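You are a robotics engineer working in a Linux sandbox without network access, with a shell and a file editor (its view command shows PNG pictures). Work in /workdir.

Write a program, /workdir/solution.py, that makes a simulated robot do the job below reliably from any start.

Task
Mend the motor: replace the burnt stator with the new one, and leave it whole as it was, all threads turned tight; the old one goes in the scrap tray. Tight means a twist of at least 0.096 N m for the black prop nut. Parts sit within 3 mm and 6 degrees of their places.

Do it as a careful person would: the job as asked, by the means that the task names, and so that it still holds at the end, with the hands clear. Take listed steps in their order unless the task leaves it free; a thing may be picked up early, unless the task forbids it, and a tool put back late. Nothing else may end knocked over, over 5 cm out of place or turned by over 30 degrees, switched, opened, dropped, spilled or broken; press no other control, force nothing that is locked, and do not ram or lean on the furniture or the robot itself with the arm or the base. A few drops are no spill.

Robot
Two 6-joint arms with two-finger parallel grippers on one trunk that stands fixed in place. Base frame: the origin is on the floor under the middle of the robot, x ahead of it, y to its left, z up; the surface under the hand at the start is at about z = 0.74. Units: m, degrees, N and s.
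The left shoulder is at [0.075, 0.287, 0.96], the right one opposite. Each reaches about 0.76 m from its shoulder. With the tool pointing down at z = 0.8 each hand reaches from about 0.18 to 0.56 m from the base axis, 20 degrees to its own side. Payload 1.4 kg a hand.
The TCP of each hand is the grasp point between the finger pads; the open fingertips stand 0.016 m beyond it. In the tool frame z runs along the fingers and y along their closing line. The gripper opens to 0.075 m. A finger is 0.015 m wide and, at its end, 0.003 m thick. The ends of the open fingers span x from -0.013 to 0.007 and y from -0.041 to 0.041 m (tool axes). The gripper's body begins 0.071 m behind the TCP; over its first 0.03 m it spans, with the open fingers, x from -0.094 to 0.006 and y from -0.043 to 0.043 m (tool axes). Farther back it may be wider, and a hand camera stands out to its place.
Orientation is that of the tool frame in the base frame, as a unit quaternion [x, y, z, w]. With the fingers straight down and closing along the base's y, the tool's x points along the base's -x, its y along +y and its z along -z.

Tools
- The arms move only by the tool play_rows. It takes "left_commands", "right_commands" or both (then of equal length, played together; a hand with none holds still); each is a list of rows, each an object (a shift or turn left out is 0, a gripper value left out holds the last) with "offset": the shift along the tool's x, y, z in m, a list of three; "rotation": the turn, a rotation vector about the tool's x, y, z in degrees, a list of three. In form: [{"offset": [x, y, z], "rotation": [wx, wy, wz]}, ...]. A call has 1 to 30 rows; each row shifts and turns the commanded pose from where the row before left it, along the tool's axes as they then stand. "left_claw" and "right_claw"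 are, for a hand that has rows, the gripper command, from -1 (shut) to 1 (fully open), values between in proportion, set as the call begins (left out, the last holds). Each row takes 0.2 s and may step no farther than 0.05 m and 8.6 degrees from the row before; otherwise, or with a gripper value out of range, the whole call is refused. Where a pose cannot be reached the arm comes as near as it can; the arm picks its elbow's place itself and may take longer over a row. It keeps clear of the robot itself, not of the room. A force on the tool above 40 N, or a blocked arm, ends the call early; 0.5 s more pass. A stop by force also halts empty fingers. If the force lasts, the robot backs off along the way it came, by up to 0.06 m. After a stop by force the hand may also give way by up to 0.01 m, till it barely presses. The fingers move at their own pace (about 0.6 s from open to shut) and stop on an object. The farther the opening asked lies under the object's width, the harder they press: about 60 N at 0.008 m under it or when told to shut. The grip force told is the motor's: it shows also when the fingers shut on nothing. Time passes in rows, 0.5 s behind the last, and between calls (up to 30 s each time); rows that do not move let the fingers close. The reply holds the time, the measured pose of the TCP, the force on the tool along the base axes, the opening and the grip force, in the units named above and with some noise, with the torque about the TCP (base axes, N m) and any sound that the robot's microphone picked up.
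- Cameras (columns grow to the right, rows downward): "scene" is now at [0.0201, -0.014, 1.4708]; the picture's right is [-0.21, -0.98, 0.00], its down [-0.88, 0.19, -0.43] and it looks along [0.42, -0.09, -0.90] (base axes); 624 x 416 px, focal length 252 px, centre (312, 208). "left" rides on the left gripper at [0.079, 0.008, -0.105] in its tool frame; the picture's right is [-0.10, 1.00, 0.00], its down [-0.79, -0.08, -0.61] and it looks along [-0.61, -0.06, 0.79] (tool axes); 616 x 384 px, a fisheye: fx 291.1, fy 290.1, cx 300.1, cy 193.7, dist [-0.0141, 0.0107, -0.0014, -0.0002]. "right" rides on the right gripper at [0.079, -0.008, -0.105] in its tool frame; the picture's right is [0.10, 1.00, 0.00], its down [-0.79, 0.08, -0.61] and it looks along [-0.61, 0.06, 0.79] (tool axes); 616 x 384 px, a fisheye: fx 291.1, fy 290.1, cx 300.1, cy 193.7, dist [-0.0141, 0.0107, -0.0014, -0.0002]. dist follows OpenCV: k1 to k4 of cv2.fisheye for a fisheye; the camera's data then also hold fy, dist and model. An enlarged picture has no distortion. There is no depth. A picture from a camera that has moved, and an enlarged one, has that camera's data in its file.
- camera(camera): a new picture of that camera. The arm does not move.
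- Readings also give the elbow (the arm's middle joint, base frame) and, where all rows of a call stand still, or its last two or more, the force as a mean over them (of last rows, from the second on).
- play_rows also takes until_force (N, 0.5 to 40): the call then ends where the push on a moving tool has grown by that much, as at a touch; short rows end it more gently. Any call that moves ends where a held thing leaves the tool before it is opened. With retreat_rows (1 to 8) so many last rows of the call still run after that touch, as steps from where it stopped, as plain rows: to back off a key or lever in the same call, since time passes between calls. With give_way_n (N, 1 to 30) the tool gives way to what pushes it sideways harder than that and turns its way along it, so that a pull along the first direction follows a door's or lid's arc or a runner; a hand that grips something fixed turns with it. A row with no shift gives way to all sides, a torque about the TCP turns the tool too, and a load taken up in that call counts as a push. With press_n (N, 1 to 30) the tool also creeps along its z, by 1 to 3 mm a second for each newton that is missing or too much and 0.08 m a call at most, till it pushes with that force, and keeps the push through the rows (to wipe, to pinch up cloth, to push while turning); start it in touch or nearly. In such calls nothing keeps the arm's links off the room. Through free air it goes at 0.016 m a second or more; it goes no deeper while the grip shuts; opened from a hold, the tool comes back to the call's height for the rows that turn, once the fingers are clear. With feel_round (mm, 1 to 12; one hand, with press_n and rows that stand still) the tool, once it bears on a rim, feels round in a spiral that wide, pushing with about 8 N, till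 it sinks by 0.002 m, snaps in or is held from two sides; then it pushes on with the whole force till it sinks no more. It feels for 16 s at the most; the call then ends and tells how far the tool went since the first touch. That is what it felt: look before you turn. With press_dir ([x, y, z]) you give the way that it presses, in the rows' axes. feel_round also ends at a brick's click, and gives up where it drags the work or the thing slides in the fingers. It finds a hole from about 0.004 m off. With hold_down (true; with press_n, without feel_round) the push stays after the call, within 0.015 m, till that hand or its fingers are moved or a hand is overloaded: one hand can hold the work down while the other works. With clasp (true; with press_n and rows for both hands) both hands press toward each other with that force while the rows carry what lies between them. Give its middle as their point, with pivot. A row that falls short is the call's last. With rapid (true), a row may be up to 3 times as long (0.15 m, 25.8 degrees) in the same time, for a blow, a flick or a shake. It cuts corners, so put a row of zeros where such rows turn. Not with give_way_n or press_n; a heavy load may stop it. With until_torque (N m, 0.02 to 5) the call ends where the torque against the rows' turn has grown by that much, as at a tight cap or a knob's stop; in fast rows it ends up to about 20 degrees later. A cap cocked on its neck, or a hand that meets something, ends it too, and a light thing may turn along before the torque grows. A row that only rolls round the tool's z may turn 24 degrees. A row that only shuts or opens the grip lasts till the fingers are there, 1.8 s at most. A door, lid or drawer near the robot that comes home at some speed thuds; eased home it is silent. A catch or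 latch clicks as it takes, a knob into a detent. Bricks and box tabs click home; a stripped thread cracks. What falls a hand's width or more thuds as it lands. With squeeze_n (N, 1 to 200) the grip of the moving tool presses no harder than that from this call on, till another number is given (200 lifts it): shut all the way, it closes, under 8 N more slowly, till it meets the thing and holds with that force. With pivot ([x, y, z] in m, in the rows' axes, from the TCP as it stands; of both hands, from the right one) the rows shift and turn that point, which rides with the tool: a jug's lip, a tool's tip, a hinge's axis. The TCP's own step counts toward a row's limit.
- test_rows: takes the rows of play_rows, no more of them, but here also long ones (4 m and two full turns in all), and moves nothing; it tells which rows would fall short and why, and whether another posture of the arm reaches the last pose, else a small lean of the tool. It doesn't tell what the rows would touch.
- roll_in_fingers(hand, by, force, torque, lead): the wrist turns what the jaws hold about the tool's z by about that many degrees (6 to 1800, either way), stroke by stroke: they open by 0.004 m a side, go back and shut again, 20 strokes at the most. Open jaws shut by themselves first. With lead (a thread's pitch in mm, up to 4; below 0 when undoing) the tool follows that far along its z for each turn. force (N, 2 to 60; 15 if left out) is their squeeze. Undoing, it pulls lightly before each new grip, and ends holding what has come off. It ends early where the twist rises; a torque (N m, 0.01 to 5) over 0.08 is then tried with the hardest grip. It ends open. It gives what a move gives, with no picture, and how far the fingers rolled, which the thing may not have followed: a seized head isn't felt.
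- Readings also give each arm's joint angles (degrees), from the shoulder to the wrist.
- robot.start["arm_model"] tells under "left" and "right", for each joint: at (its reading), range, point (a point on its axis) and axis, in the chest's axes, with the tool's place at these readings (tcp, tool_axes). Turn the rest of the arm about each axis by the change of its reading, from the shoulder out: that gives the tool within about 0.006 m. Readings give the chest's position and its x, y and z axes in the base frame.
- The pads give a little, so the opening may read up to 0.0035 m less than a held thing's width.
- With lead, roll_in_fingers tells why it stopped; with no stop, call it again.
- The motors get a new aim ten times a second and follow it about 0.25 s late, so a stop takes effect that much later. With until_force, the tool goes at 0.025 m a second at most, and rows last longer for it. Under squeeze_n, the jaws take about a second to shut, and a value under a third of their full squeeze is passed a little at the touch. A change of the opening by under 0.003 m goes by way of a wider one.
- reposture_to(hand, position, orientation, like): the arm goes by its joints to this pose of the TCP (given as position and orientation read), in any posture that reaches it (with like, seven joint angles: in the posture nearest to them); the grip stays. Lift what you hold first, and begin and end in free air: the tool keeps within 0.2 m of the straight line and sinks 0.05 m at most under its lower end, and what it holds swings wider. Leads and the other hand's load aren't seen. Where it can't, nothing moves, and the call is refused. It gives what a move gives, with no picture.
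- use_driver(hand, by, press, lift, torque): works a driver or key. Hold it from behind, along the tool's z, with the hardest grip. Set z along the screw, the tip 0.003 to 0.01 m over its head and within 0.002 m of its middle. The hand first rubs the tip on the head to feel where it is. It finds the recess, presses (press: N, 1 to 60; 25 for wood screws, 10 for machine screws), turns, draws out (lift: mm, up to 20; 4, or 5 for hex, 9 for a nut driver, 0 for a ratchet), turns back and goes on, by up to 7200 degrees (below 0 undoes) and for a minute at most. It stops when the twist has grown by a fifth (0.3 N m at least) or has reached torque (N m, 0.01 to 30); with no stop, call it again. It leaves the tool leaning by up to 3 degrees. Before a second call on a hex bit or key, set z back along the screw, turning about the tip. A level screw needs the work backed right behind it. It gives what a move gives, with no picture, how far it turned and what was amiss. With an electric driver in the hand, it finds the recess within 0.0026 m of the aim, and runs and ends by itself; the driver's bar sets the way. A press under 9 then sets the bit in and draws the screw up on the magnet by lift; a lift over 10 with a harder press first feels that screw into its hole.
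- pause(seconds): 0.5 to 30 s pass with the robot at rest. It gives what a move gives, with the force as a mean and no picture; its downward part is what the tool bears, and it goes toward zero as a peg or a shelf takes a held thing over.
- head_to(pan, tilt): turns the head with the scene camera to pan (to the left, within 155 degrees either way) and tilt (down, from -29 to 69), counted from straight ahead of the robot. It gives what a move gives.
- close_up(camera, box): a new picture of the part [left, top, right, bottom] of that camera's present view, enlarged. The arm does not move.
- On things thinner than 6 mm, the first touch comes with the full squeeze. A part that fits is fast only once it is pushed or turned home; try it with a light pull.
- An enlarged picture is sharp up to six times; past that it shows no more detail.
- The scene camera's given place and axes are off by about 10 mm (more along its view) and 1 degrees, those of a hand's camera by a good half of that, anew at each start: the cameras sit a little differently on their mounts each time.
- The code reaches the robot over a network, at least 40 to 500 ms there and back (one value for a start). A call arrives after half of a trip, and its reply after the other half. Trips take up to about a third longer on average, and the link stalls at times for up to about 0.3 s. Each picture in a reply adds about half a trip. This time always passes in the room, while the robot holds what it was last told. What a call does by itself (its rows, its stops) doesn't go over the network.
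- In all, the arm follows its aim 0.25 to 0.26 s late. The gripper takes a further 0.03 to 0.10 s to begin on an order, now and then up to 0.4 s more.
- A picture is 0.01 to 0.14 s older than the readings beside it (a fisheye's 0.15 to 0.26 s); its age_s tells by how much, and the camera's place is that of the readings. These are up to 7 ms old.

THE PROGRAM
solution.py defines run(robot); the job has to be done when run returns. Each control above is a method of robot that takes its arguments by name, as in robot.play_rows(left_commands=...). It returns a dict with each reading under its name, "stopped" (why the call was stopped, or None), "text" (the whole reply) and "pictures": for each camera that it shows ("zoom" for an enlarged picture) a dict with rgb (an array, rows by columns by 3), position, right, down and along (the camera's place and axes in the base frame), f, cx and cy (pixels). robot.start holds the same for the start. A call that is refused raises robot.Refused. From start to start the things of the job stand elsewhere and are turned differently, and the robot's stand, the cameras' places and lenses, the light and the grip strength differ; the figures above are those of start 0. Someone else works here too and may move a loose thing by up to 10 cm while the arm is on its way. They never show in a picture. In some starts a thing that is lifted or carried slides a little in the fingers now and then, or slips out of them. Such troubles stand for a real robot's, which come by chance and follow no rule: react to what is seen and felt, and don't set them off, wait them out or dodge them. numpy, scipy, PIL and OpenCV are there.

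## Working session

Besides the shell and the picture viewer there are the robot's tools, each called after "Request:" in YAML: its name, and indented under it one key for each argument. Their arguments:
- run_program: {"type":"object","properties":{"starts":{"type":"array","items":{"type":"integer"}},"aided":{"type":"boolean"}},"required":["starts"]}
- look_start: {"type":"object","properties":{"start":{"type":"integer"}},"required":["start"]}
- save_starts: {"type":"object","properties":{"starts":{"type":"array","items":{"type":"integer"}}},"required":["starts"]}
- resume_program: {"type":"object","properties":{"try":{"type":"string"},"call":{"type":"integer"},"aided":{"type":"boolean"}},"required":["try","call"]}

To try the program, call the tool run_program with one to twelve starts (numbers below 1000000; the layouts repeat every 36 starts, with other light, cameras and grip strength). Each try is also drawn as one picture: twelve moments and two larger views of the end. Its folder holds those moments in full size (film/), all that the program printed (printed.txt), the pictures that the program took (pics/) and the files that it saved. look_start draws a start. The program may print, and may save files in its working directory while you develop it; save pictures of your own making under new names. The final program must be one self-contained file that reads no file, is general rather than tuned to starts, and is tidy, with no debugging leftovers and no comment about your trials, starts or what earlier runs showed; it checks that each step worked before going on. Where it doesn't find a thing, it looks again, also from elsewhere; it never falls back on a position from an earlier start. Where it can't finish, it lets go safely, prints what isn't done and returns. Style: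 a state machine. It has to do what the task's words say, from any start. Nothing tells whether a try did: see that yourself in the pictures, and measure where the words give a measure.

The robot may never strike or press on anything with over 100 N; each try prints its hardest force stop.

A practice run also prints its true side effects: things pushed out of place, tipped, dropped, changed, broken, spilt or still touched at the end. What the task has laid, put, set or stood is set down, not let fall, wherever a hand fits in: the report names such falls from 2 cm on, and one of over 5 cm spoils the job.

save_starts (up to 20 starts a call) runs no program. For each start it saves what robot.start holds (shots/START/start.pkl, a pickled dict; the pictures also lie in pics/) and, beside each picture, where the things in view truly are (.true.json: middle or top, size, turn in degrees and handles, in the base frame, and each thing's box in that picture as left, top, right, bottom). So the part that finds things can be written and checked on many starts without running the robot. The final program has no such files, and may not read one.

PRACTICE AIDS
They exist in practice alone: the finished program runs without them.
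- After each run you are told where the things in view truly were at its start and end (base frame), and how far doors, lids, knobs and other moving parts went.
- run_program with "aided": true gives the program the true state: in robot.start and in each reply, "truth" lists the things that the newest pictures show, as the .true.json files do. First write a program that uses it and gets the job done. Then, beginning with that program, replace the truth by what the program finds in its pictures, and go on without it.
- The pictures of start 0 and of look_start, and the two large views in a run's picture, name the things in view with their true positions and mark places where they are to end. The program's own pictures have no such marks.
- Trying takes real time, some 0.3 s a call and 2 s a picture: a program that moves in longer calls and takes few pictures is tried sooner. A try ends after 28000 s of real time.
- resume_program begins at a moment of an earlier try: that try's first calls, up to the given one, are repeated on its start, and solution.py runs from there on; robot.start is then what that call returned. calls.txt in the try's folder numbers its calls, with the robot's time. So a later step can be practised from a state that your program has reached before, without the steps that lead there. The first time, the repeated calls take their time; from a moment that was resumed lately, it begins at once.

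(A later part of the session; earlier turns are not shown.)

View /tmp/m.png

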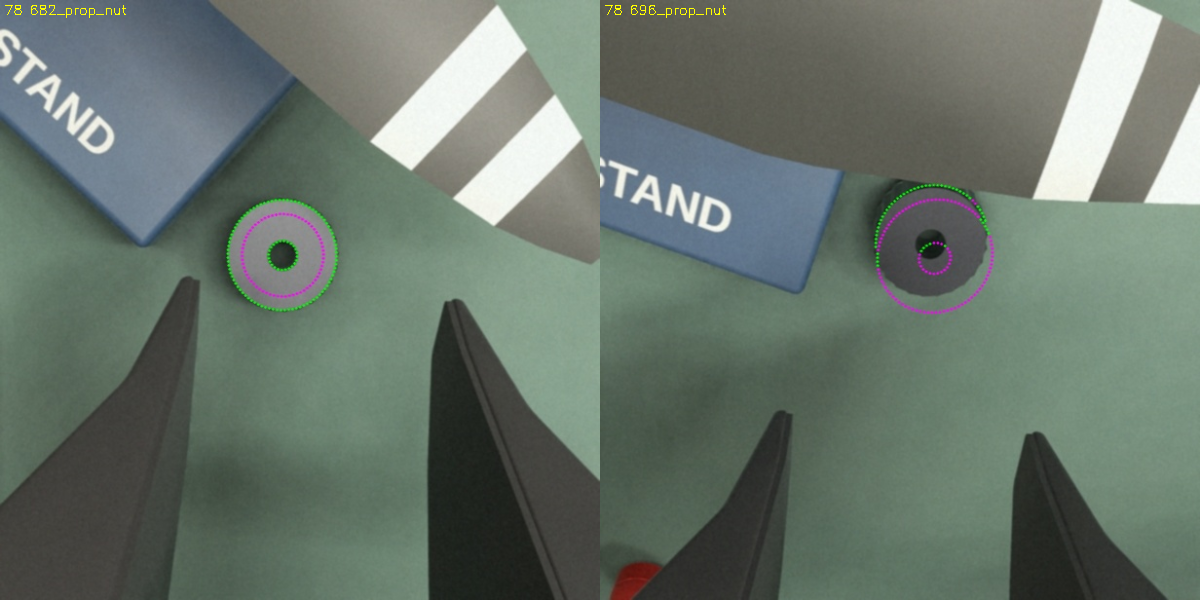

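```bash
cd /workdir/dev && ls && wc -l src/* && cat mk.sh final.sh sm.sh && ls ../runs | tail -20
```

```text
__pycache__
b1.py
b2.py
base0.py
c1.py
c2.py
c3.py
c4.py
c5.py
c6.py
cal.py
ch.py
d1.py
d2.py
d3.py
d4.py
devlog.py
e1.py
e2.py
ed.py
err.pkl
exp0.py
f1.py
f2.py
f3.py
final.sh
final_v1.py
fl.py
h.py
j1.py
j2.py
j3.py
k1.pkl
k2.pkl
k3.pkl
k4.pkl
k5.pkl
k6.pkl
k7.pkl
k8.pkl
k9.pkl
kin.py
kin0.py
l1.py
l2.py
lay.py
m.py
mk.sh
mont.py
n1.py
p1.py
p2.py
py
q1.py
q2.py
q3.py
q4.py
q5.py
r1.py
s1.py
s2.py
s3.py
s4.py
s5.py
s6.py
s7.py
s8.py
s9.py
sm.sh
src
src_old
src_v1
src_v2
src_v3
src_v4
src_v5
t.py
t1.py
t2.py
top.py
tr1.py
tr2.py
tr3.py
tw.pkl
u.py
v1.py
v2.py
v3.py
v4.py
x1.py
x2.py
x3.py
x4.py
x5.py
x6.py
x7.py
x8.py
  118 src/a_geom.py
  179 src/b_model.py
  372 src/c_vision.py
  318 src/d_arm.py
  310 src/e_bench.py
  558 src/f_job.py
 1855 total
cd /workdir/dev; cat src/a_geom.py devlog.py src/b_model.py src/c_vision.py src/d_arm.py src/e_bench.py src/f_job.py > ../solution.py
[ -n "$1" ] && echo "$1" >> ../solution.py
python3 -c "import ast;ast.parse(open('/workdir/solution.py').read())"
cd /workdir/dev; cat src/a_geom.py src/b_model.py src/c_vision.py src/d_arm.py src/e_bench.py src/f_job.py | grep -v '#DEV' > ../solution.py
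python3 -c "import ast;ast.parse(open('/workdir/solution.py').read())"
grep -nE '\blog\(|dev_|show\(|dump\(|DEV|Spy|pickle|open\(' ../solution.py
wc ../solution.py
# brief summary of a run's log
for r in "$@"; do echo "== $r"; grep -E "MOVE|TROUBLE|MISS|SLID|twists|standoff|floor|seat " /workdir/runs/$r/log.txt | sed -E 's/ goal .*//; s/ cost / c/; s/ lean / L/; s/ yaws //; s/stopped in row.*passed its limit/force/; s/\(the readings.*//' | awk '/MOVE|TROUBLE/{printf "\n%s;",$0;next}{$1="";printf "%s;",$0}'; echo; done
038_start84
038_start90
038_start97
039_start105
040_start42
041_start105
042_start105
043_start105
044_start105
045_start35
046_start78
047_start78
048_start78
049_start78
050_start78
051_start78
052_start78
053_start78
054_start78
055_start78
```

```bash
cd /workdir/dev && cat src/a_geom.py src/b_model.py
```

```text
import contextlib
import itertools
from collections import namedtuple

import cv2
import numpy as np
from scipy.spatial.transform import Rotation

# ---------------------------------------------------------------- geometry

UP = np.array([0.0, 0.0, 1.0])
DOWN = np.diag([-1.0, 1.0, -1.0])


def rot(axis, degrees):
    c, s = np.cos(np.radians(degrees)), np.sin(np.radians(degrees))
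    return np.array({"x": [[1, 0, 0], [0, c, -s], [0, s, c]],
                     "y": [[c, 0, s], [0, 1, 0], [-s, 0, c]],
                     "z": [[c, -s, 0], [s, c, 0], [0, 0, 1]]}[axis])


def turn(vector):
    return Rotation.from_rotvec(vector).as_matrix()


def turn_vector(matrix):
    return Rotation.from_matrix(matrix).as_rotvec()


def pose(position=(0, 0, 0), axes=np.eye(3)):
    out = np.eye(4)
    out[:3, :3], out[:3, 3] = axes, position
    return out


def inverse(frame):
    return np.linalg.inv(frame)


def carried(frame, points):
    return np.asarray(points) @ frame[:3, :3].T + frame[:3, 3]


def nudged(frame, step):
    """The frame shifted by step[:3] and turned by step[3:], in its own axes."""
    return frame @ pose(step[:3], turn(step[3:]))


def raised(frame, height):
    return pose(frame[:3, 3] + height * UP, frame[:3, :3])


def turned(frame, degrees, axis="z"):
    return frame @ pose(axes=rot(axis, degrees))


def distance(first, second):
    """How far apart two frames are, seen from above."""
    return np.linalg.norm(first[:2, 3] - second[:2, 3])


def angle(first, second):
    return np.degrees(np.linalg.norm(turn_vector(first[:3, :3].T @ second[:3, :3])))


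def tilt(frame):
    return np.degrees(np.arccos(np.clip(frame[2, 2], -1, 1)))


def tip_of(frame):
    """0 if a frame stands about upright, 90 if it lies on its side, 180 if it stands on its head."""
    return 90 * round(tilt(frame) / 90)


def unit(vectors):
    return vectors / (np.linalg.norm(vectors, axis=-1, keepdims=True) + 1e-12)


def wrapped(degrees, period=360.0):
    return (degrees + period / 2) % period - period / 2


def heading(frame):
    return np.degrees(np.arctan2(frame[1, 0], frame[0, 0]))


def levelled(frame):
    return pose(frame[:3, 3], rot("z", heading(frame)))


def tool_axes(yaw, lean=0.0):
    """Fingers down, the camera looking toward yaw, the tips swung that way by lean."""
    return rot("z", yaw) @ rot("y", -lean) @ DOWN


def lean_of(tool):
    return np.degrees(np.arctan2(-tool[2, 0], -tool[2, 2]))


def revolved(*profile, count=48):
    """Points of a convex round body; the profile holds (radius, height) in mm."""
    angles = np.linspace(0, 2 * np.pi, count, endpoint=False)
    return np.vstack([np.c_[r * np.cos(angles), r * np.sin(angles), np.full(count, z)]
                      for r, z in profile]) / 1000


def box(xs, ys, zs):
    """Corners of a box whose bounds are given in mm."""
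    return np.array(list(itertools.product(xs, ys, zs))) / 1000


def lattice(size, is_round, spacing=0.008):
    """Points that fill a box or a cylinder which stands on the origin."""
    ticks = [np.linspace(-side / 2, side / 2, int(side / spacing) + 2) for side in size]
    points = np.array(list(itertools.product(*ticks))) + size[2] / 2 * UP
    if is_round:
        points[:, :2] /= np.maximum(np.linalg.norm(points[:, :2], axis=1, keepdims=True) / (size[0] / 2), 1)
    return points


# ---------------------------------------------------------------- what the robot and the things look like

TABLE = 0.74
# The top of the trunk is a slab that overhangs the table.
TRUNK = box((-100, 0, 60, 100, 140, 160), range(-420, 421, 20), range(800, 861, 20))
TRUNK_FRONT, TRUNK_SPAN = 0.164, (0.792, 0.867)
OPENING, PLAY = 0.075, 0.016
PAD, TIP, WRIST_JOINT = pose((0, 0, 0.01)), pose((0, 0, 0.016)), pose((-0.044, 0, -0.24))

# The outline of one finger in tool axes, y counted from its pad: up the pad's edge, down the back.
FINGER = np.array([(-38.8, 0, -32), (-16.9, 0, 1.9), (-4.5, 0, 15.5), (5.6, 0, 15.4),
                   (6.7, 2.5, 16), (6.7, 7.5, -12.2), (7, 18.9, -40)]) / 1000
FINGER_ROOT = box((-60, 7), (0, 32), (-71,))
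PALM = box((-94, 12), (-75, 75), (-68, -100))
WRIST = box((-94, 60), (-60, 60), (-100, -290))

# The room that the hand takes up: each finger from its tip to its root; the gripper's body, the camera, the wrist.
FINGER_ROOM = [box((-17, 7), (0, 6), (2, 16)), box((-39, 7), (0, 16), (-32, 2)), box((-60, 7), (0, 32), (-71, -32))]
BODY_ROOM = [box((-94, 8), (-58, 58), (-71, -200)), box((0, 98), (-20, 20), (-95, -132)),
             box((-84, -4), (-58, 58), (-200, -280))]
# What is kept off the trunk: the gripper, the camera, and the camera's line of sight to the pads.
HAND = np.vstack([box((-96, 8), (-65, 65), (-55, -75, -100)), box((-92, 6), (-30, 30), range(-220, -100, 30)),
                  *np.linspace(box((-70, 7), (-65, 65), (-55,)), box((-20, 20), (-34, 34), (16,)), 5),
                  box((36, 68, 102), (-15, 15), (-108, -134)), np.linspace((0.079, 0, -0.105), PAD[:3, 3], 10)])

# A convex piece of a thing. Its outline shows in the named colour; a solid one hides those after it.
Piece = namedtuple("Piece", "colour body solid", defaults=[True])


def both_fingers(points, opening):
    return [(points + (0, opening / 2, 0)) * (1, sign, 1) for sign in (1, -1)]


def rim(radius, height):
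    return Piece("any", revolved((radius, height)), False)


def around(count, body):
    return [body @ rot("z", 360 * k / count) for k in range(count)]


def placed(frame, pieces):
    return [piece._replace(body=carried(frame, piece.body)) for piece in pieces]


def unmarked(pieces):
    """The same pieces, there only to hide what lies behind them."""
    return [piece._replace(colour=None) for piece in pieces]


def turned_away(body, eye):
    """Whether a body is a flat face, looking away from the origin, that is seen from behind or nearly edge on."""
    sizes, axes = np.linalg.eigh(np.cov(body.T))
    return sizes[0] < 1e-12 and np.sign(axes[:, 0] @ body[0]) * axes[:, 0] @ unit(eye - body.mean(axis=0)) < 0.2


def rounded(corner, half_length, half_width):
    return np.vstack([corner + spot for spot in box((-half_length, half_length), (-half_width, half_width), (0,))])


BLADE = np.array([point for r, half, high, low in (
    (11, 6.8, 8.7, 3.3), (25, 9.3, 8.9, 3.3), (40, 11.5, 8.9, 3.3), (55, 12.9, 8.2, 3.5), (85, 11, 7.2, 4.4),
    (100, 8, 6.6, 4.8), (115, 2.4, 6, 5.1)) for point in ((r, half, high), (r, -half, low))]) / 1000
SPINNER = [Piece("any", revolved((9.05, 0.4), (9.05, 9.3), (7.15, 15), (2.25, 20)))]
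BOSS = Piece("any", revolved((8.5, 0.3), (8.5, 3.25)))
NUT = [rim(3.15, 12), Piece("any", revolved((11.5, 12))), Piece("any", revolved((11.7, 3.25), (11.7, 11))), BOSS]
NUT_UNDERSIDE = [rim(3, 0.3), Piece("any", revolved((8.55, 0.35))), Piece("any", revolved((8.2, 0.3), (8.2, 3))),
                 Piece("any", revolved((11.6, 3.1))), Piece("any", revolved((11.7, 3.35), (11.7, 11.5)))]
COLLAR = [rim(3.2, 9), Piece("any", revolved((9, 0), (9.4, 0.3), (9.4, 8.5), (8.9, 9)))]
PROPELLER = [rim(3.15, 10), Piece("any", revolved((11, 10))), Piece(None, box((-13, 13), (-6, 6), (3, 8))),
             *(Piece("any", blade) for blade in around(2, BLADE)), Piece("any", revolved((11, 0.6), (11, 9.5)))]
SPOKES = [Piece("any", spoke) for spoke in around(6, box((6, 20.5), (-2, 2), (15.2, 17.7)))]
DRUM = Piece("any", revolved((21, 0.3), (21, 13.3)), False)
BANDS = [Piece(None, revolved((21, 8.3), (21, 13.3))), Piece("red", revolved((21, 5), (21, 8))),
         Piece(None, revolved((21, 0), (21, 4.7)))]
BELL = [rim(3.2, 22), rim(7, 22), Piece(None, revolved((7.3, 14), (7.3, 22))), *SPOKES, rim(18.1, 13.9), DRUM, *BANDS]
BELL_UNDERSIDE = [rim(18.1, 0), rim(20.6, 0), DRUM, *BANDS[::-1], *SPOKES]
TOOTH = box((17.4,), (-3.8, 3.8), (0.6, 12.4))
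SLOT = np.vstack([box((10.3,), (-0.25, 0.25), (14.6,)), box((15.6,), (-0.9, 0.9), (14.6,))]) @ rot("z", 15)
COILS = np.vstack(around(12, box((15.8,), (-3.1, 3.1), (12.4, 14.6))))
CROWN = np.vstack(around(12, np.vstack([box((15.6,), (-3, 3), (14.6,)), TOOTH[1::2]])))
COPPER = revolved((13, 14.6))
CORE = [rim(7.3, 14.5), Piece("any", revolved((9.9, 14.5)))]
TEETH = [Piece("any", tooth, False) for tooth in around(12, TOOTH)]
BURNT_STATOR = [*CORE, Piece("any", CROWN), *TEETH]
NEW_STATOR = [*CORE, *(Piece("any", slot, False) for slot in around(6, SLOT)), Piece("orange", COILS),
              Piece(None, CROWN), *TEETH]
TRAY = [Piece("yellow", rounded(revolved((5, 0), (8, 21), (7.5, 24), count=16), 40, 40))]
BASE = [Piece(None, revolved((20, 39), (20, 46))), Piece(None, revolved((15, 16), (15, 40))),
        Piece("blue", rounded(revolved((2, 14), (1.85, 14.8), (1.4, 15.4), (0.8, 15.85), (0, 16), count=8), 63, 48))]
POST_TOP, SHAFT_TOP = 0.0675, 0.116
TRAY_FLOOR, TRAY_MOUTH = 0.004, box((-43, 43), (-43, 43), (24,))
THREAD_PITCH, THREAD_LENGTH = 0.001, 0.006
STROKE = 120


def bare_shaft(start):
    """What stands of the shaft and of the stator's post above a height."""
    shaft = Piece("any", revolved((3, np.clip(1000 * start, 67.5, 114)), (3, 114), (1.8, 116)))
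    post = Piece("any", revolved((7, min(1000 * start, 64.5)), (7, 64.5), (5.7, 67.5)))
    return [piece for piece, top in ((shaft, SHAFT_TOP), (post, POST_TOP)) if start < top]


class Thing:
    """A thing of the job. Lengths are given in mm; its frame lies in the middle of its underside.

    period: the turn after which it looks the same, 0 if it is round. seat: its height on the stand.
    width and foot: how wide it is where the fingers take it, and how far up that begins.
    gates: its heights at which its bore meets the end of the shaft or of the post.
    underside: its pieces as seen from below, if it can stand on its head and looks different then.
    known: whether it still stands at its frame. doubts: how often in a row a hand has looked for it in vain.
    fallen: whether it has slipped from the fingers and no hand has seen it stand well since.
    """

    def __init__(self, name, pieces, colour, size, period=0, seat=0, width=0, foot=0, gates=(116,), underside=None):
        self.name, self.pieces, self.underside, self.colour, self.period = name, pieces, underside, colour, period
        self.size, self.gates = np.array(size) / 1000, np.array(gates) / 1000
        self.seat, self.width, self.foot = seat / 1000, (width or size[1]) / 1000, foot / 1000
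        self.is_round = period < 90
        self.points = lattice(self.size, self.is_round)
        self.frame = pose((TABLE + self.seat) * UP)
        self.known, self.doubts, self.fallen = False, 0, False

    @property
    def bodies(self):
        return [piece.body for piece in self.pieces]

    def middle(self, frame):
        return carried(frame, self.size[2] / 2 * UP)

    def looks(self, view, frame):
        """The pieces by which the thing shows in a view."""
        eye, middle = carried(inverse(frame), view.camera[:3, 3]), self.size[2] / 2 * UP
        upper = eye[2] > middle[2] or self.pieces is SPINNER
        pieces = self.pieces if upper else self.underside or placed(self.lie(180), self.pieces)
        return [piece for piece in pieces if not turned_away(piece.body - middle, eye - middle)]

    def lie(self, tip):
        """The thing's frame when it rests on the origin with its top tipped toward x by so many degrees."""
        axes = rot("y", tip)
        return pose(np.abs(axes[2]) @ self.size / 2 * UP, axes) @ pose(-self.size[2] / 2 * UP)

    def height(self, frame):
        return self.size[0 if tip_of(frame) == 90 else 2]

    def ground(self, frame):
        """The level frame under the thing."""
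        forward = heading(turned(frame, -tip_of(frame), "y"))
        return pose(self.middle(frame) - self.height(frame) / 2 * UP, rot("z", forward))

    def rested(self, frame):
        """The nearest frame in which the thing can rest on something level."""
        return self.ground(frame) @ self.lie(tip_of(frame))

    def holds(self, tip, lean):
        """Poses in the thing's frame at which the tool, leaning so far from the thing's axis, can grip it."""
        corners = carried(inverse(PAD), FINGER) @ tool_axes(0, lean).T
        height = (0 if tip else self.foot) + 0.0015 - corners[:, 2].min()
        # The mere corners of steeply leaning fingers would squeeze a fallen part out, so they go past its middle.
        room = self.size[0] / 2 - corners[:, 0].max() - 0.001 if tip == 90 else np.inf
        pads = (np.clip(room, 0, 0.007) if tip and lean > 0 else 0, 0, height)
        step = 180 if tip == 90 else self.period if self.period in (30, 180) else 15
        base = self.lie(180 if tip == 180 else 0)
        return [turned(base, yaw) @ pose(pads, tool_axes(0, lean)) @ inverse(PAD) for yaw in range(0, 360, step)]

    def turns(self, frame, step=7.5):
        """The frame, turned through all the looks that the thing has."""
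        return [turned(frame, wrapped(yaw, self.period or 360)) for yaw in np.arange(0, self.period or 1, step)]

    def lies(self, spot):
        """For each way in which the thing may rest on a spot, its frames there."""
        groups = [self.turns(spot) if self.is_round else [spot]]
        if self.fallen and self.is_round:
            sides = [self.turns(turned(spot, yaw) @ self.lie(90), 15) for yaw in np.arange(0, 360, 7.5)]
            groups += [sum(sides[first:first + 3], []) for first in range(0, len(sides), 3)]
            groups += [self.turns(spot @ self.lie(180))] if self.underside else []
        return groups
```

```bash
cd /workdir/dev && cat src/c_vision.py
```

```text
# ---------------------------------------------------------------- pictures

# How far a guessed pose may be off, along its x, y and z in m and about them in radians,
# and by how many pixels shade and blur may swell the outline.
FREE = (0.015, 0.015, 0.012, 0.04, 0.04, 0.1, 0.01)
TIPPED = (0.015, 0.015, 0.012, 0.12, 0.12, 0.1, 0.01)
STANDING = (0.004, 0.004, 0.0004, 0.01, 0.01, 0.08, 1.5)
SLID = (0.003, 0.003, 0.003, 0.15, 0.15, 0.15, 0.7)
ON_SHAFT = (0.0004, 0.0004, 0.005, 0.005, 0.005, 0.1, 1.0)
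COCKED = (0.002, 0.002, 0.005, 0.15, 0.15, 0.15, 0.7)
MOUNTED = (0.01, 0.01, 0.01, 0.007, 0.007, 0.007, 0.01)
# A patch of pixels wider than the strokes of the lettering on the stand.
LETTERS = cv2.getStructuringElement(cv2.MORPH_ELLIPSE, (15, 15))


def ramp(values, low, high):
    return np.clip((values - low) / (high - low), 0, 1)


def sample(image, pixels):
    """Values of an image at pixel positions of any shape."""
    flat = np.asarray(pixels, np.float32).reshape(-1, 2)
    padded = np.resize(flat, (len(flat) // 1024 + 1, 1024, 2))
    values = cv2.remap(image, padded, None, cv2.INTER_LINEAR, borderMode=cv2.BORDER_REPLICATE)
    return values.reshape(-1, *image.shape[2:])[:len(flat)].reshape(*pixels.shape[:-1], *image.shape[2:])


def camera_pose(picture):
    return pose(picture["position"], turn(turn_vector(np.c_[picture["right"], picture["down"], picture["along"]])))


def mat_colour(rgb):
    r, g, b = np.moveaxis(rgb + 4, 2, 0)
    mat = (r * b < 0.79 * g * g) & (r * b > 0.45 * g * g) & (r < g) & (b < 1.1 * g) & (g > 45) & (g < 250)
    return np.median(rgb[mat if mat.mean() > 0.01 else g > 0] + 1, axis=0)


class View:
    """An undistorted picture, with its colours taken relative to the green mat's."""

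    def __init__(self, picture, green=None):
        self.rgb = cv2.GaussianBlur(np.asarray(picture["rgb"], np.float32), (0, 0), 0.7)
        self.size = np.array(self.rgb.shape[1::-1])
        self.f = picture["f"]
        self.centre = np.array([picture["cx"], picture["cy"]]) - 0.5
        self.camera = camera_pose(picture)
        self.green = mat_colour(self.rgb[::4, ::4]) if green is None else green
        self.colours = self.rgb / self.green
        self.maps = {}
        trunk = carried(inverse(self.camera), TRUNK)
        trunk = trunk[unit(trunk)[:, 2] > 0.25]
        self.hidden = self.cover([trunk] if len(trunk) else [], 10)
        self.picture = picture  #DEV

    def map(self, name):
        """An image that is high where the picture has the named colour."""
        if name not in self.maps:
            r, g, b = np.moveaxis(self.colours, 2, 0)
            light = (r + g + b) / 3
            self.maps[name] = {
                "mat": lambda: ramp(np.hypot(r + b - 2 * g, 0.8 * (r - b)) / (light + 0.05), 0.30, 0.12),
                "grey": lambda: (1 - self.map("mat")) / 2,
                "pale": lambda: r > 0.95 * b,
                "black": lambda: 0.75 - light,
                "blue": lambda: cv2.morphologyEx(2 * np.maximum(b - np.maximum(g, 0.9 * r), 0), cv2.MORPH_CLOSE, LETTERS),
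                "red": lambda: np.maximum(r - 1.4 * g - 2 * np.maximum(g - b, 0), 0) / (0.5 * r + 0.3),
                "orange": lambda: np.maximum(np.minimum(r - 1.5 * g, 2.5 * (g - b)), 0),
                "yellow": lambda: ramp((g - 1.3 * b - np.maximum(r - 1.9 * g, 0)) / (g + 0.1), 0.05, 0.3),
                "dark": lambda: -np.minimum(light, 1.2),
                "any": lambda: np.log(self.colours + 0.1) @ (1.2 * np.eye(3) - 0.2),
            }[name]().astype(np.float32)
        return self.maps[name]

    def slopes(self, name, scale):
        """How a colour's map changes to the right and downward, over about scale pixels."""
        if (name, scale) not in self.maps:
            smooth = cv2.GaussianBlur(self.map(name), (0, 0), 0.8 * scale)
            self.maps[name, scale] = [2.5 * scale * np.gradient(smooth, axis=axis) for axis in (1, 0)]
        return self.maps[name, scale]

    def pixels(self, points):
        """Where points given in the camera's axes show."""
        return points[..., :2] / np.maximum(points[..., 2:], 1e-3) * self.f + self.centre

    def rays(self, pixels):
        flat = (np.asarray(pixels, float) - self.centre) / self.f
        return np.concatenate([flat, np.ones_like(flat[..., :1])], axis=-1)

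    def shows(self, pixels, margin=2):
        return np.all((pixels >= margin) & (pixels <= self.size - 1 - margin), axis=-1)

    def cover(self, bodies, grow=0, mask=None):
        """Mask of what convex bodies, given in the camera's axes, cover."""
        mask = np.zeros(self.rgb.shape[:2], np.uint8) if mask is None else mask
        for body in bodies:
            hull = cv2.convexHull(np.clip(self.pixels(body), -9999, 9999).round().astype(np.int32))
            cv2.fillConvexPoly(mask, hull, 1)
            if grow:
                cv2.polylines(mask, [hull], True, 1, 2 * grow)
        return mask

    def hide(self, frame, bodies, grow=4):
        """Leave out of account what lies behind bodies given in a frame."""
        self.cover([carried(inverse(self.camera) @ frame, body) for body in bodies], grow, self.hidden)

    def peep(self, frame, opening):
        """Leave out of account all that doesn't show through an opening given in a frame."""
        self.hidden |= 1 - self.cover([carried(inverse(self.camera) @ frame, opening)])


def outline(view, frame, body, spacing=4.0):
    """Points of a convex body that lie on its outline, with their pixels and outward normals."""
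    seen = carried(frame, body)
    pixels = view.pixels(seen)
    first = cv2.convexHull(pixels.astype(np.float32), returnPoints=False)[:, 0]
    second = np.roll(first, -1)
    sides = pixels[second] - pixels[first]
    ends = np.r_[0, np.cumsum(np.linalg.norm(sides, axis=1))]
    marks = np.linspace(0, ends[-1], int(np.clip(ends[-1] / spacing, 24, 240)), endpoint=False)
    side = np.searchsorted(ends, marks, side="right") - 1
    share = (marks - ends[side]) / np.diff(ends)[side]
    a, b = first[side], second[side]
    share = share * seen[a, 2] / (share * seen[a, 2] + (1 - share) * seen[b, 2])
    points = body[a] + share[:, None] * (body[b] - body[a])
    return points, view.pixels(carried(frame, points)), unit(sides[side, ::-1] * [1, -1])


def contours(view, frame, pieces):
    """What shows of each piece's outline: its colour, points, pixels and normals."""
    hidden = view.hidden.copy()
    for colour, body, solid in pieces:
        if colour:
            points, pixels, normals = outline(view, frame, body)
            keep = sample(hidden, pixels) == 0
            yield colour, points[keep], pixels[keep], normals[keep]
        if solid:
            view.cover([carried(frame, body)], 2, hidden)


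def nearest_edges(view, colour, pixels, normals, reach):
    """How far out along each normal the named colour ends, and how clearly it does."""
    steps = np.arange(-reach - 1, reach + 1.01, 0.5)
    line = pixels[:, None] + steps[None, :, None] * normals[:, None]
    across = (normals[:, ::-1] * [1, -1])[:, None]
    values = sum(sample(view.map(colour), line + k * across) for k in (-1, 0, 1)) / 3
    fall = values[:, :-4] - values[:, 4:]
    if fall.ndim == 3:
        fall = np.linalg.norm(fall, axis=2)
    steps = steps[2:-2]
    peaks = (fall[:, 1:-1] >= fall[:, :-2]) & (fall[:, 1:-1] > fall[:, 2:])
    merit = peaks * np.sqrt(np.maximum(fall[:, 1:-1], 0)) * np.exp(-0.5 * (steps[1:-1] / reach) ** 2)
    best, rows = merit.argmax(axis=1) + 1, np.arange(len(pixels))
    before, at, after = fall[rows, best - 1], fall[rows, best], fall[rows, best + 1]
    shift = np.clip(0.25 * (after - before) / np.maximum(2 * at - before - after, 1e-6), -0.25, 0.25)
    return steps[best] + shift, at * (merit.max(axis=1) > 0)


def fit(view, frame, drawing, slack, reaches, shift=(0, 0)):
    """Move a frame, given in the camera's axes, till its contours lie on the picture's edges.

    drawing(frame) yields the contours; slack is how far the frame may be off, and shift is a first
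    move in pixels. Returns the frame and the share of the contours' points that met an edge.
    """
    spread = np.diag(np.square(slack))
    ray = view.rays(view.pixels(frame[:3, 3]) + shift)
    across = np.c_[np.eye(2), -ray[:2]]
    rows = np.c_[across @ frame[:3, :3], np.zeros((2, 4))]
    total = -spread @ rows.T @ np.linalg.solve(rows @ spread @ rows.T, across @ frame[:3, 3])
    frame, prior = nudged(frame, total[:6]), np.linalg.inv(spread)
    for reach in reaches:
        found = []
        for colour, points, pixels, normals in drawing(frame):
            keep = view.shows(pixels)
            if keep.any():
                points, pixels, normals = points[keep], pixels[keep], normals[keep]
                gaps, strength = nearest_edges(view, colour, pixels, normals, reach)
                found.append((points, pixels + gaps[:, None] * normals, normals, ramp(strength, 0.03, 0.13)))
        if not found:
            return frame, 0.0
        points, edges, normals, trust = (np.concatenate(column) for column in zip(*found))
        for scale in np.maximum(np.array([1.0, 0.5, 0.3, 0.2]) * reach, 0.6):
            seen = carried(frame, points)
            gaps = ((edges - view.pixels(seen)) * normals).sum(axis=1) - total[6]
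            slope = np.c_[normals, -(normals * seen[:, :2]).sum(axis=1) / seen[:, 2]]
            slope = slope * view.f / seen[:, 2:] @ frame[:3, :3]
            rows = np.c_[slope, np.cross(points, slope), np.ones(len(points))]
            weighted = rows.T * (trust / (1 + (gaps / scale) ** 2) ** 2) / 4
            step = np.linalg.solve(weighted @ rows + prior, weighted @ gaps - prior @ total)
            frame, total = nudged(frame, step[:6]), total + step
    met = (np.abs(gaps) < np.maximum(0.0004 * view.f / seen[:, 2], 1.5)) & (trust > 0.3)
    view.last = (view.pixels(carried(frame, points)), edges, met)  #DEV
    return frame, met.sum() / max(len(met), 24)


def best_shifts(view, drawn, reach, count=3):
    """The shifts in pixels, within reach, that best lay drawn contours on edges, each with its merit."""
    step = max(1, round(reach / 18))
    grid = np.arange(-reach, reach + 1, step, dtype=np.float32)
    shifts = np.stack(np.meshgrid(grid, grid), axis=-1).reshape(-1, 1, 2)
    merit = np.zeros(len(shifts), np.float32)
    for colour, _, pixels, normals in drawn:
        if len(pixels):
            spots, normals = shifts + pixels[::2].astype(np.float32), normals[::2].astype(np.float32)
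            dx, dy = (np.atleast_3d(sample(image, spots)) for image in view.slopes(colour, step))
            fall = -dx * normals[:, :1] - dy * normals[:, 1:]
            fall = np.linalg.norm(fall, axis=2) if fall.shape[2] > 1 else fall[..., 0]
            askew = np.linalg.norm(dx * normals[:, 1:] - dy * normals[:, :1], axis=2)
            merit += (np.tanh(np.maximum(fall - 1.5 * askew, 0) / 0.1) * view.shows(spots)).sum(axis=1)
    peaks = np.flatnonzero(merit == cv2.dilate(merit.reshape(len(grid), -1), np.ones((5, 5))).ravel())
    return [(merit[k], shifts[k, 0]) for k in peaks[np.argsort(-merit[peaks])[:count]]]


def locate(view, pieces, guesses, reach, slack):
    """The pose, within reach of one of the guesses, at which pieces best fit a view, and how well."""
    def drawing(frame):
        return contours(view, frame, pieces)

    starts = []
    for guess in guesses:
        frame = inverse(view.camera) @ guess
        pixels = max(reach * view.f / max(frame[2, 3], 0.05), 2)
        starts += [(merit, shift, frame) for merit, shift in best_shifts(view, drawing(frame), pixels)]
    starts.sort(key=lambda start: -start[0])
    # The tray's outline is the only edge of its colour, so it can be sought from afar.
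    reaches = (1.5 * pixels, pixels, pixels / 2, pixels / 4) * (pieces[0].colour == "yellow") + (10, 5, 3, 2)
    frame, share = max((fit(view, frame, drawing, slack, reaches, shift) for _, shift, frame in starts[:3]),
                       key=lambda result: result[1])
    fit(view, frame, drawing, [1e-6] * 6 + [slack[6]], (2,))  #DEV
    return view.camera @ frame, share


def locate_stand(view, above, guess, reach):
    """The stand's pose and how well it fits: found by its plate, then refined with the pieces above it."""
    best = (guess, 0)
    for height, yaw in itertools.product((0, 0.012, -0.012), (0, 4, -4)):
        plate, _ = locate(view, unmarked(above) + BASE, [raised(turned(guess, yaw), height)], reach, FREE)
        for near in (0.001, 0.01):
            best = max(best, locate(view, above + BASE, [plate], near, FREE), key=lambda result: result[1])
            if best[1] > 0.86:
                return best
    return best


def silhouette(view, thing, frame):
    return view.cover([carried(inverse(view.camera) @ frame, body) for body in thing.bodies]) > 0


def coloured(view, thing, frame, colour, level=0.15):
    """The share of a thing's picture that has a colour."""
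    inside = silhouette(view, thing, frame) > view.hidden
    return (view.map(colour)[inside] > level).sum() / max(inside.sum(), 1)


CELL = 0.0025
FIELD = np.stack(np.meshgrid(np.arange(0.1, 0.85, CELL), np.arange(-0.55, 0.55, CELL), [TABLE], indexing="ij"), -1)[:, :, 0]


def cell_of(points):
    """The column and the row of the table's cell under each point."""
    return ((points[..., :2] - FIELD[0, 0, :2]) / CELL)[..., ::-1]


def from_above(view, image, height=0.0):
    """An image of a view laid out over the table's cells; 0 where the view doesn't show them."""
    pixels = view.pixels(carried(inverse(view.camera), FIELD + height * UP))
    return sample(np.float32(image) * (view.hidden == 0), pixels) * view.shows(pixels)


def footprint(thing, yaw, margin=0.0):
    """A filter over the cells that a thing covers, with a margin round it."""
    half = thing.size[:2] / 2 + margin
    ticks = np.arange(-int(np.hypot(*half) / CELL), int(np.hypot(*half) / CELL) + 1) * CELL
    spots = np.abs(np.stack(np.meshgrid(ticks, ticks, indexing="ij"), -1) @ rot("z", yaw)[:2, :2]) / half
    return np.float32((np.linalg.norm(spots, axis=2) if thing.is_round else spots.max(axis=2)) <= 1)


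def disc(radius):
    return cv2.getStructuringElement(cv2.MORPH_ELLIPSE, (2 * round(radius / CELL) + 1,) * 2)


def likely_places(view, thing, count=3):
    """Poses at which a patch of a thing's colour and shape lies on the mat, the likeliest first."""
    height = min(thing.size[2], 0.012)
    patch = from_above(view, ramp(view.map(thing.colour), 0.05, 0.25), height)
    other = from_above(view, 1 - view.map("mat"), height)
    mat = 0.5 + from_above(view, view.map("mat") - 0.5, height)
    yaws = [0] if thing.is_round else np.arange(0, thing.period, 5)
    scores = []
    for yaw in yaws:
        inside, near, far = (footprint(thing, yaw, margin) for margin in (0, 0.007, 0.02))
        ring = (cv2.filter2D(mat, -1, far) - cv2.filter2D(mat, -1, near)) / (far.sum() - near.sum())
        tinted, filled = (np.abs(cv2.filter2D(image, -1, inside)) / inside.sum() for image in (patch, other))
        scores.append(np.sqrt(tinted * filled) * ramp(ring, 0.15, 0.9))
    score, best = np.max(scores, axis=0), np.argmax(scores, axis=0)
    for _ in range(count):
        cell = np.unravel_index(score.argmax(), score.shape)
        if score[cell] < 0.2:
            return
        log("likely", thing.name, FIELD[cell][:2], yaws[best[cell]], round(float(score[cell]), 2))  #DEV
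        yield pose(FIELD[cell], rot("z", yaws[best[cell]]))
        score[np.linalg.norm(FIELD - FIELD[cell], axis=2) < max(thing.size[0] / 2, 0.03)] = 0


def recognise(view, thing, guesses, reach, slack, least=0.62):
    """The pose of a thing near one of the guesses and how well it fits, or (None, 0) if it isn't there."""
    frame, share = locate(view, thing.looks(view, guesses[0]), guesses, reach, slack)
    log("recognise", thing.name, "q%.2f c%.2f" % (share, coloured(view, thing, frame, thing.colour)), (frame[:3, 3] * 1000).round(1), "d", ((frame - guesses[0])[:3, 3] * 1000).round(1), "yaw %.1f tilt %.1f" % (heading(frame), tilt(frame))); show(view, thing.name); dev_case(view, thing.name, guesses, reach, slack, frame)  #DEV
    # A glint may outshine the colour, so a very good fit counts without it.
    sure = share > 0.93 or share > least and coloured(view, thing, frame, thing.colour) > 0.08
    return (frame, share) if sure else (None, 0)


def recognise_lie(view, thing, spots, reach, least=0.62):
    """The pose of a thing that rests near one of the spots, whichever way up, or None if it isn't there."""
    best, most = None, -np.inf
    for guesses in itertools.chain.from_iterable(map(thing.lies, spots)):
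        frame, share = recognise(view, thing, guesses, reach, TIPPED if tip_of(guesses[0]) == 90 else FREE, least)
        if frame is not None:
            drawn = contours(view, inverse(view.camera) @ frame, thing.looks(view, guesses[0]))
            explained = (share - 0.6) * sum(len(points) for _, points, _, _ in drawn)
            if explained > most:
                best, most = frame, explained
    return best


def recognise_felt(view, thing):
    """The pose of a thing near its frame, whose height is kept unless the picture speaks against it; or None."""
    guesses = thing.turns(thing.frame) if thing.is_round else [thing.frame]
    # From low down, a slight error in the height would be a large one in the distance.
    grazing = unit(view.camera[:3, 3] - thing.middle(thing.frame))[2] < 0.4
    frame, share = recognise(view, thing, guesses, 0.006, TIPPED if grazing or tip_of(thing.frame) == 90 else STANDING)
    if share < 0.75:
        freed, freed_share = recognise(view, thing, guesses, 0.006, FREE)
        if freed_share > share + 0.12:
            return freed
    return frame


def recognise_threaded(view, part, seat):
    """The pose of a part on the shaft: near its frame, or else caught askew on the way to its seat; or None."""
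    frame, share = recognise(view, part, part.turns(part.frame), 0.003, ON_SHAFT)
    if frame is None or share < 0.75 and part.fallen:
        slants = [np.eye(3)] + [turn(rot("z", yaw)[0] / 4) for yaw in range(0, 360, 60)]
        guesses = [guess for height in np.arange(0, min(SHAFT_TOP - part.seat, 0.024), 0.003) for slant in slants
                   for guess in part.turns(seat @ pose(height * UP, slant))]
        caught, caught_share = recognise(view, part, guesses, 0.004, COCKED, 0.72)
        if caught_share > share:
            return caught
    return frame


def mistaken(view, thing, frame):
    """Whether too little shows of a thing or its colour, or it is the other stator: new windings are bright."""
    least = 0 if thing.pieces is NEW_STATOR else 0.22
    if view.hidden[silhouette(view, thing, frame)].mean() > 0.5 or coloured(view, thing, frame, thing.colour) < least:
        return True
    face = frame if carried(inverse(frame), view.camera[:3, 3])[2] > 0 else frame @ thing.lie(180)
    red, _, blue = np.median(sample(view.colours, view.pixels(carried(inverse(view.camera) @ face, COPPER))), axis=0)
    return thing.pieces is (BURNT_STATOR if red - blue > 0.35 else NEW_STATOR)


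def find(view, thing, spots, reach, least):
    """The frame of a thing that rests near the first of the spots at which it shows, or None."""
    for spot in spots:
        frame = recognise_lie(view, thing, [spot], reach, least)
        if frame is not None and not mistaken(view, thing, frame):
            foot = thing.ground(frame)[:3, 3]
            ray = foot - view.camera[:3, 3]
            return pose(ray * (spot[2, 3] - foot[2]) / ray[2]) @ thing.rested(frame)
    return None
```

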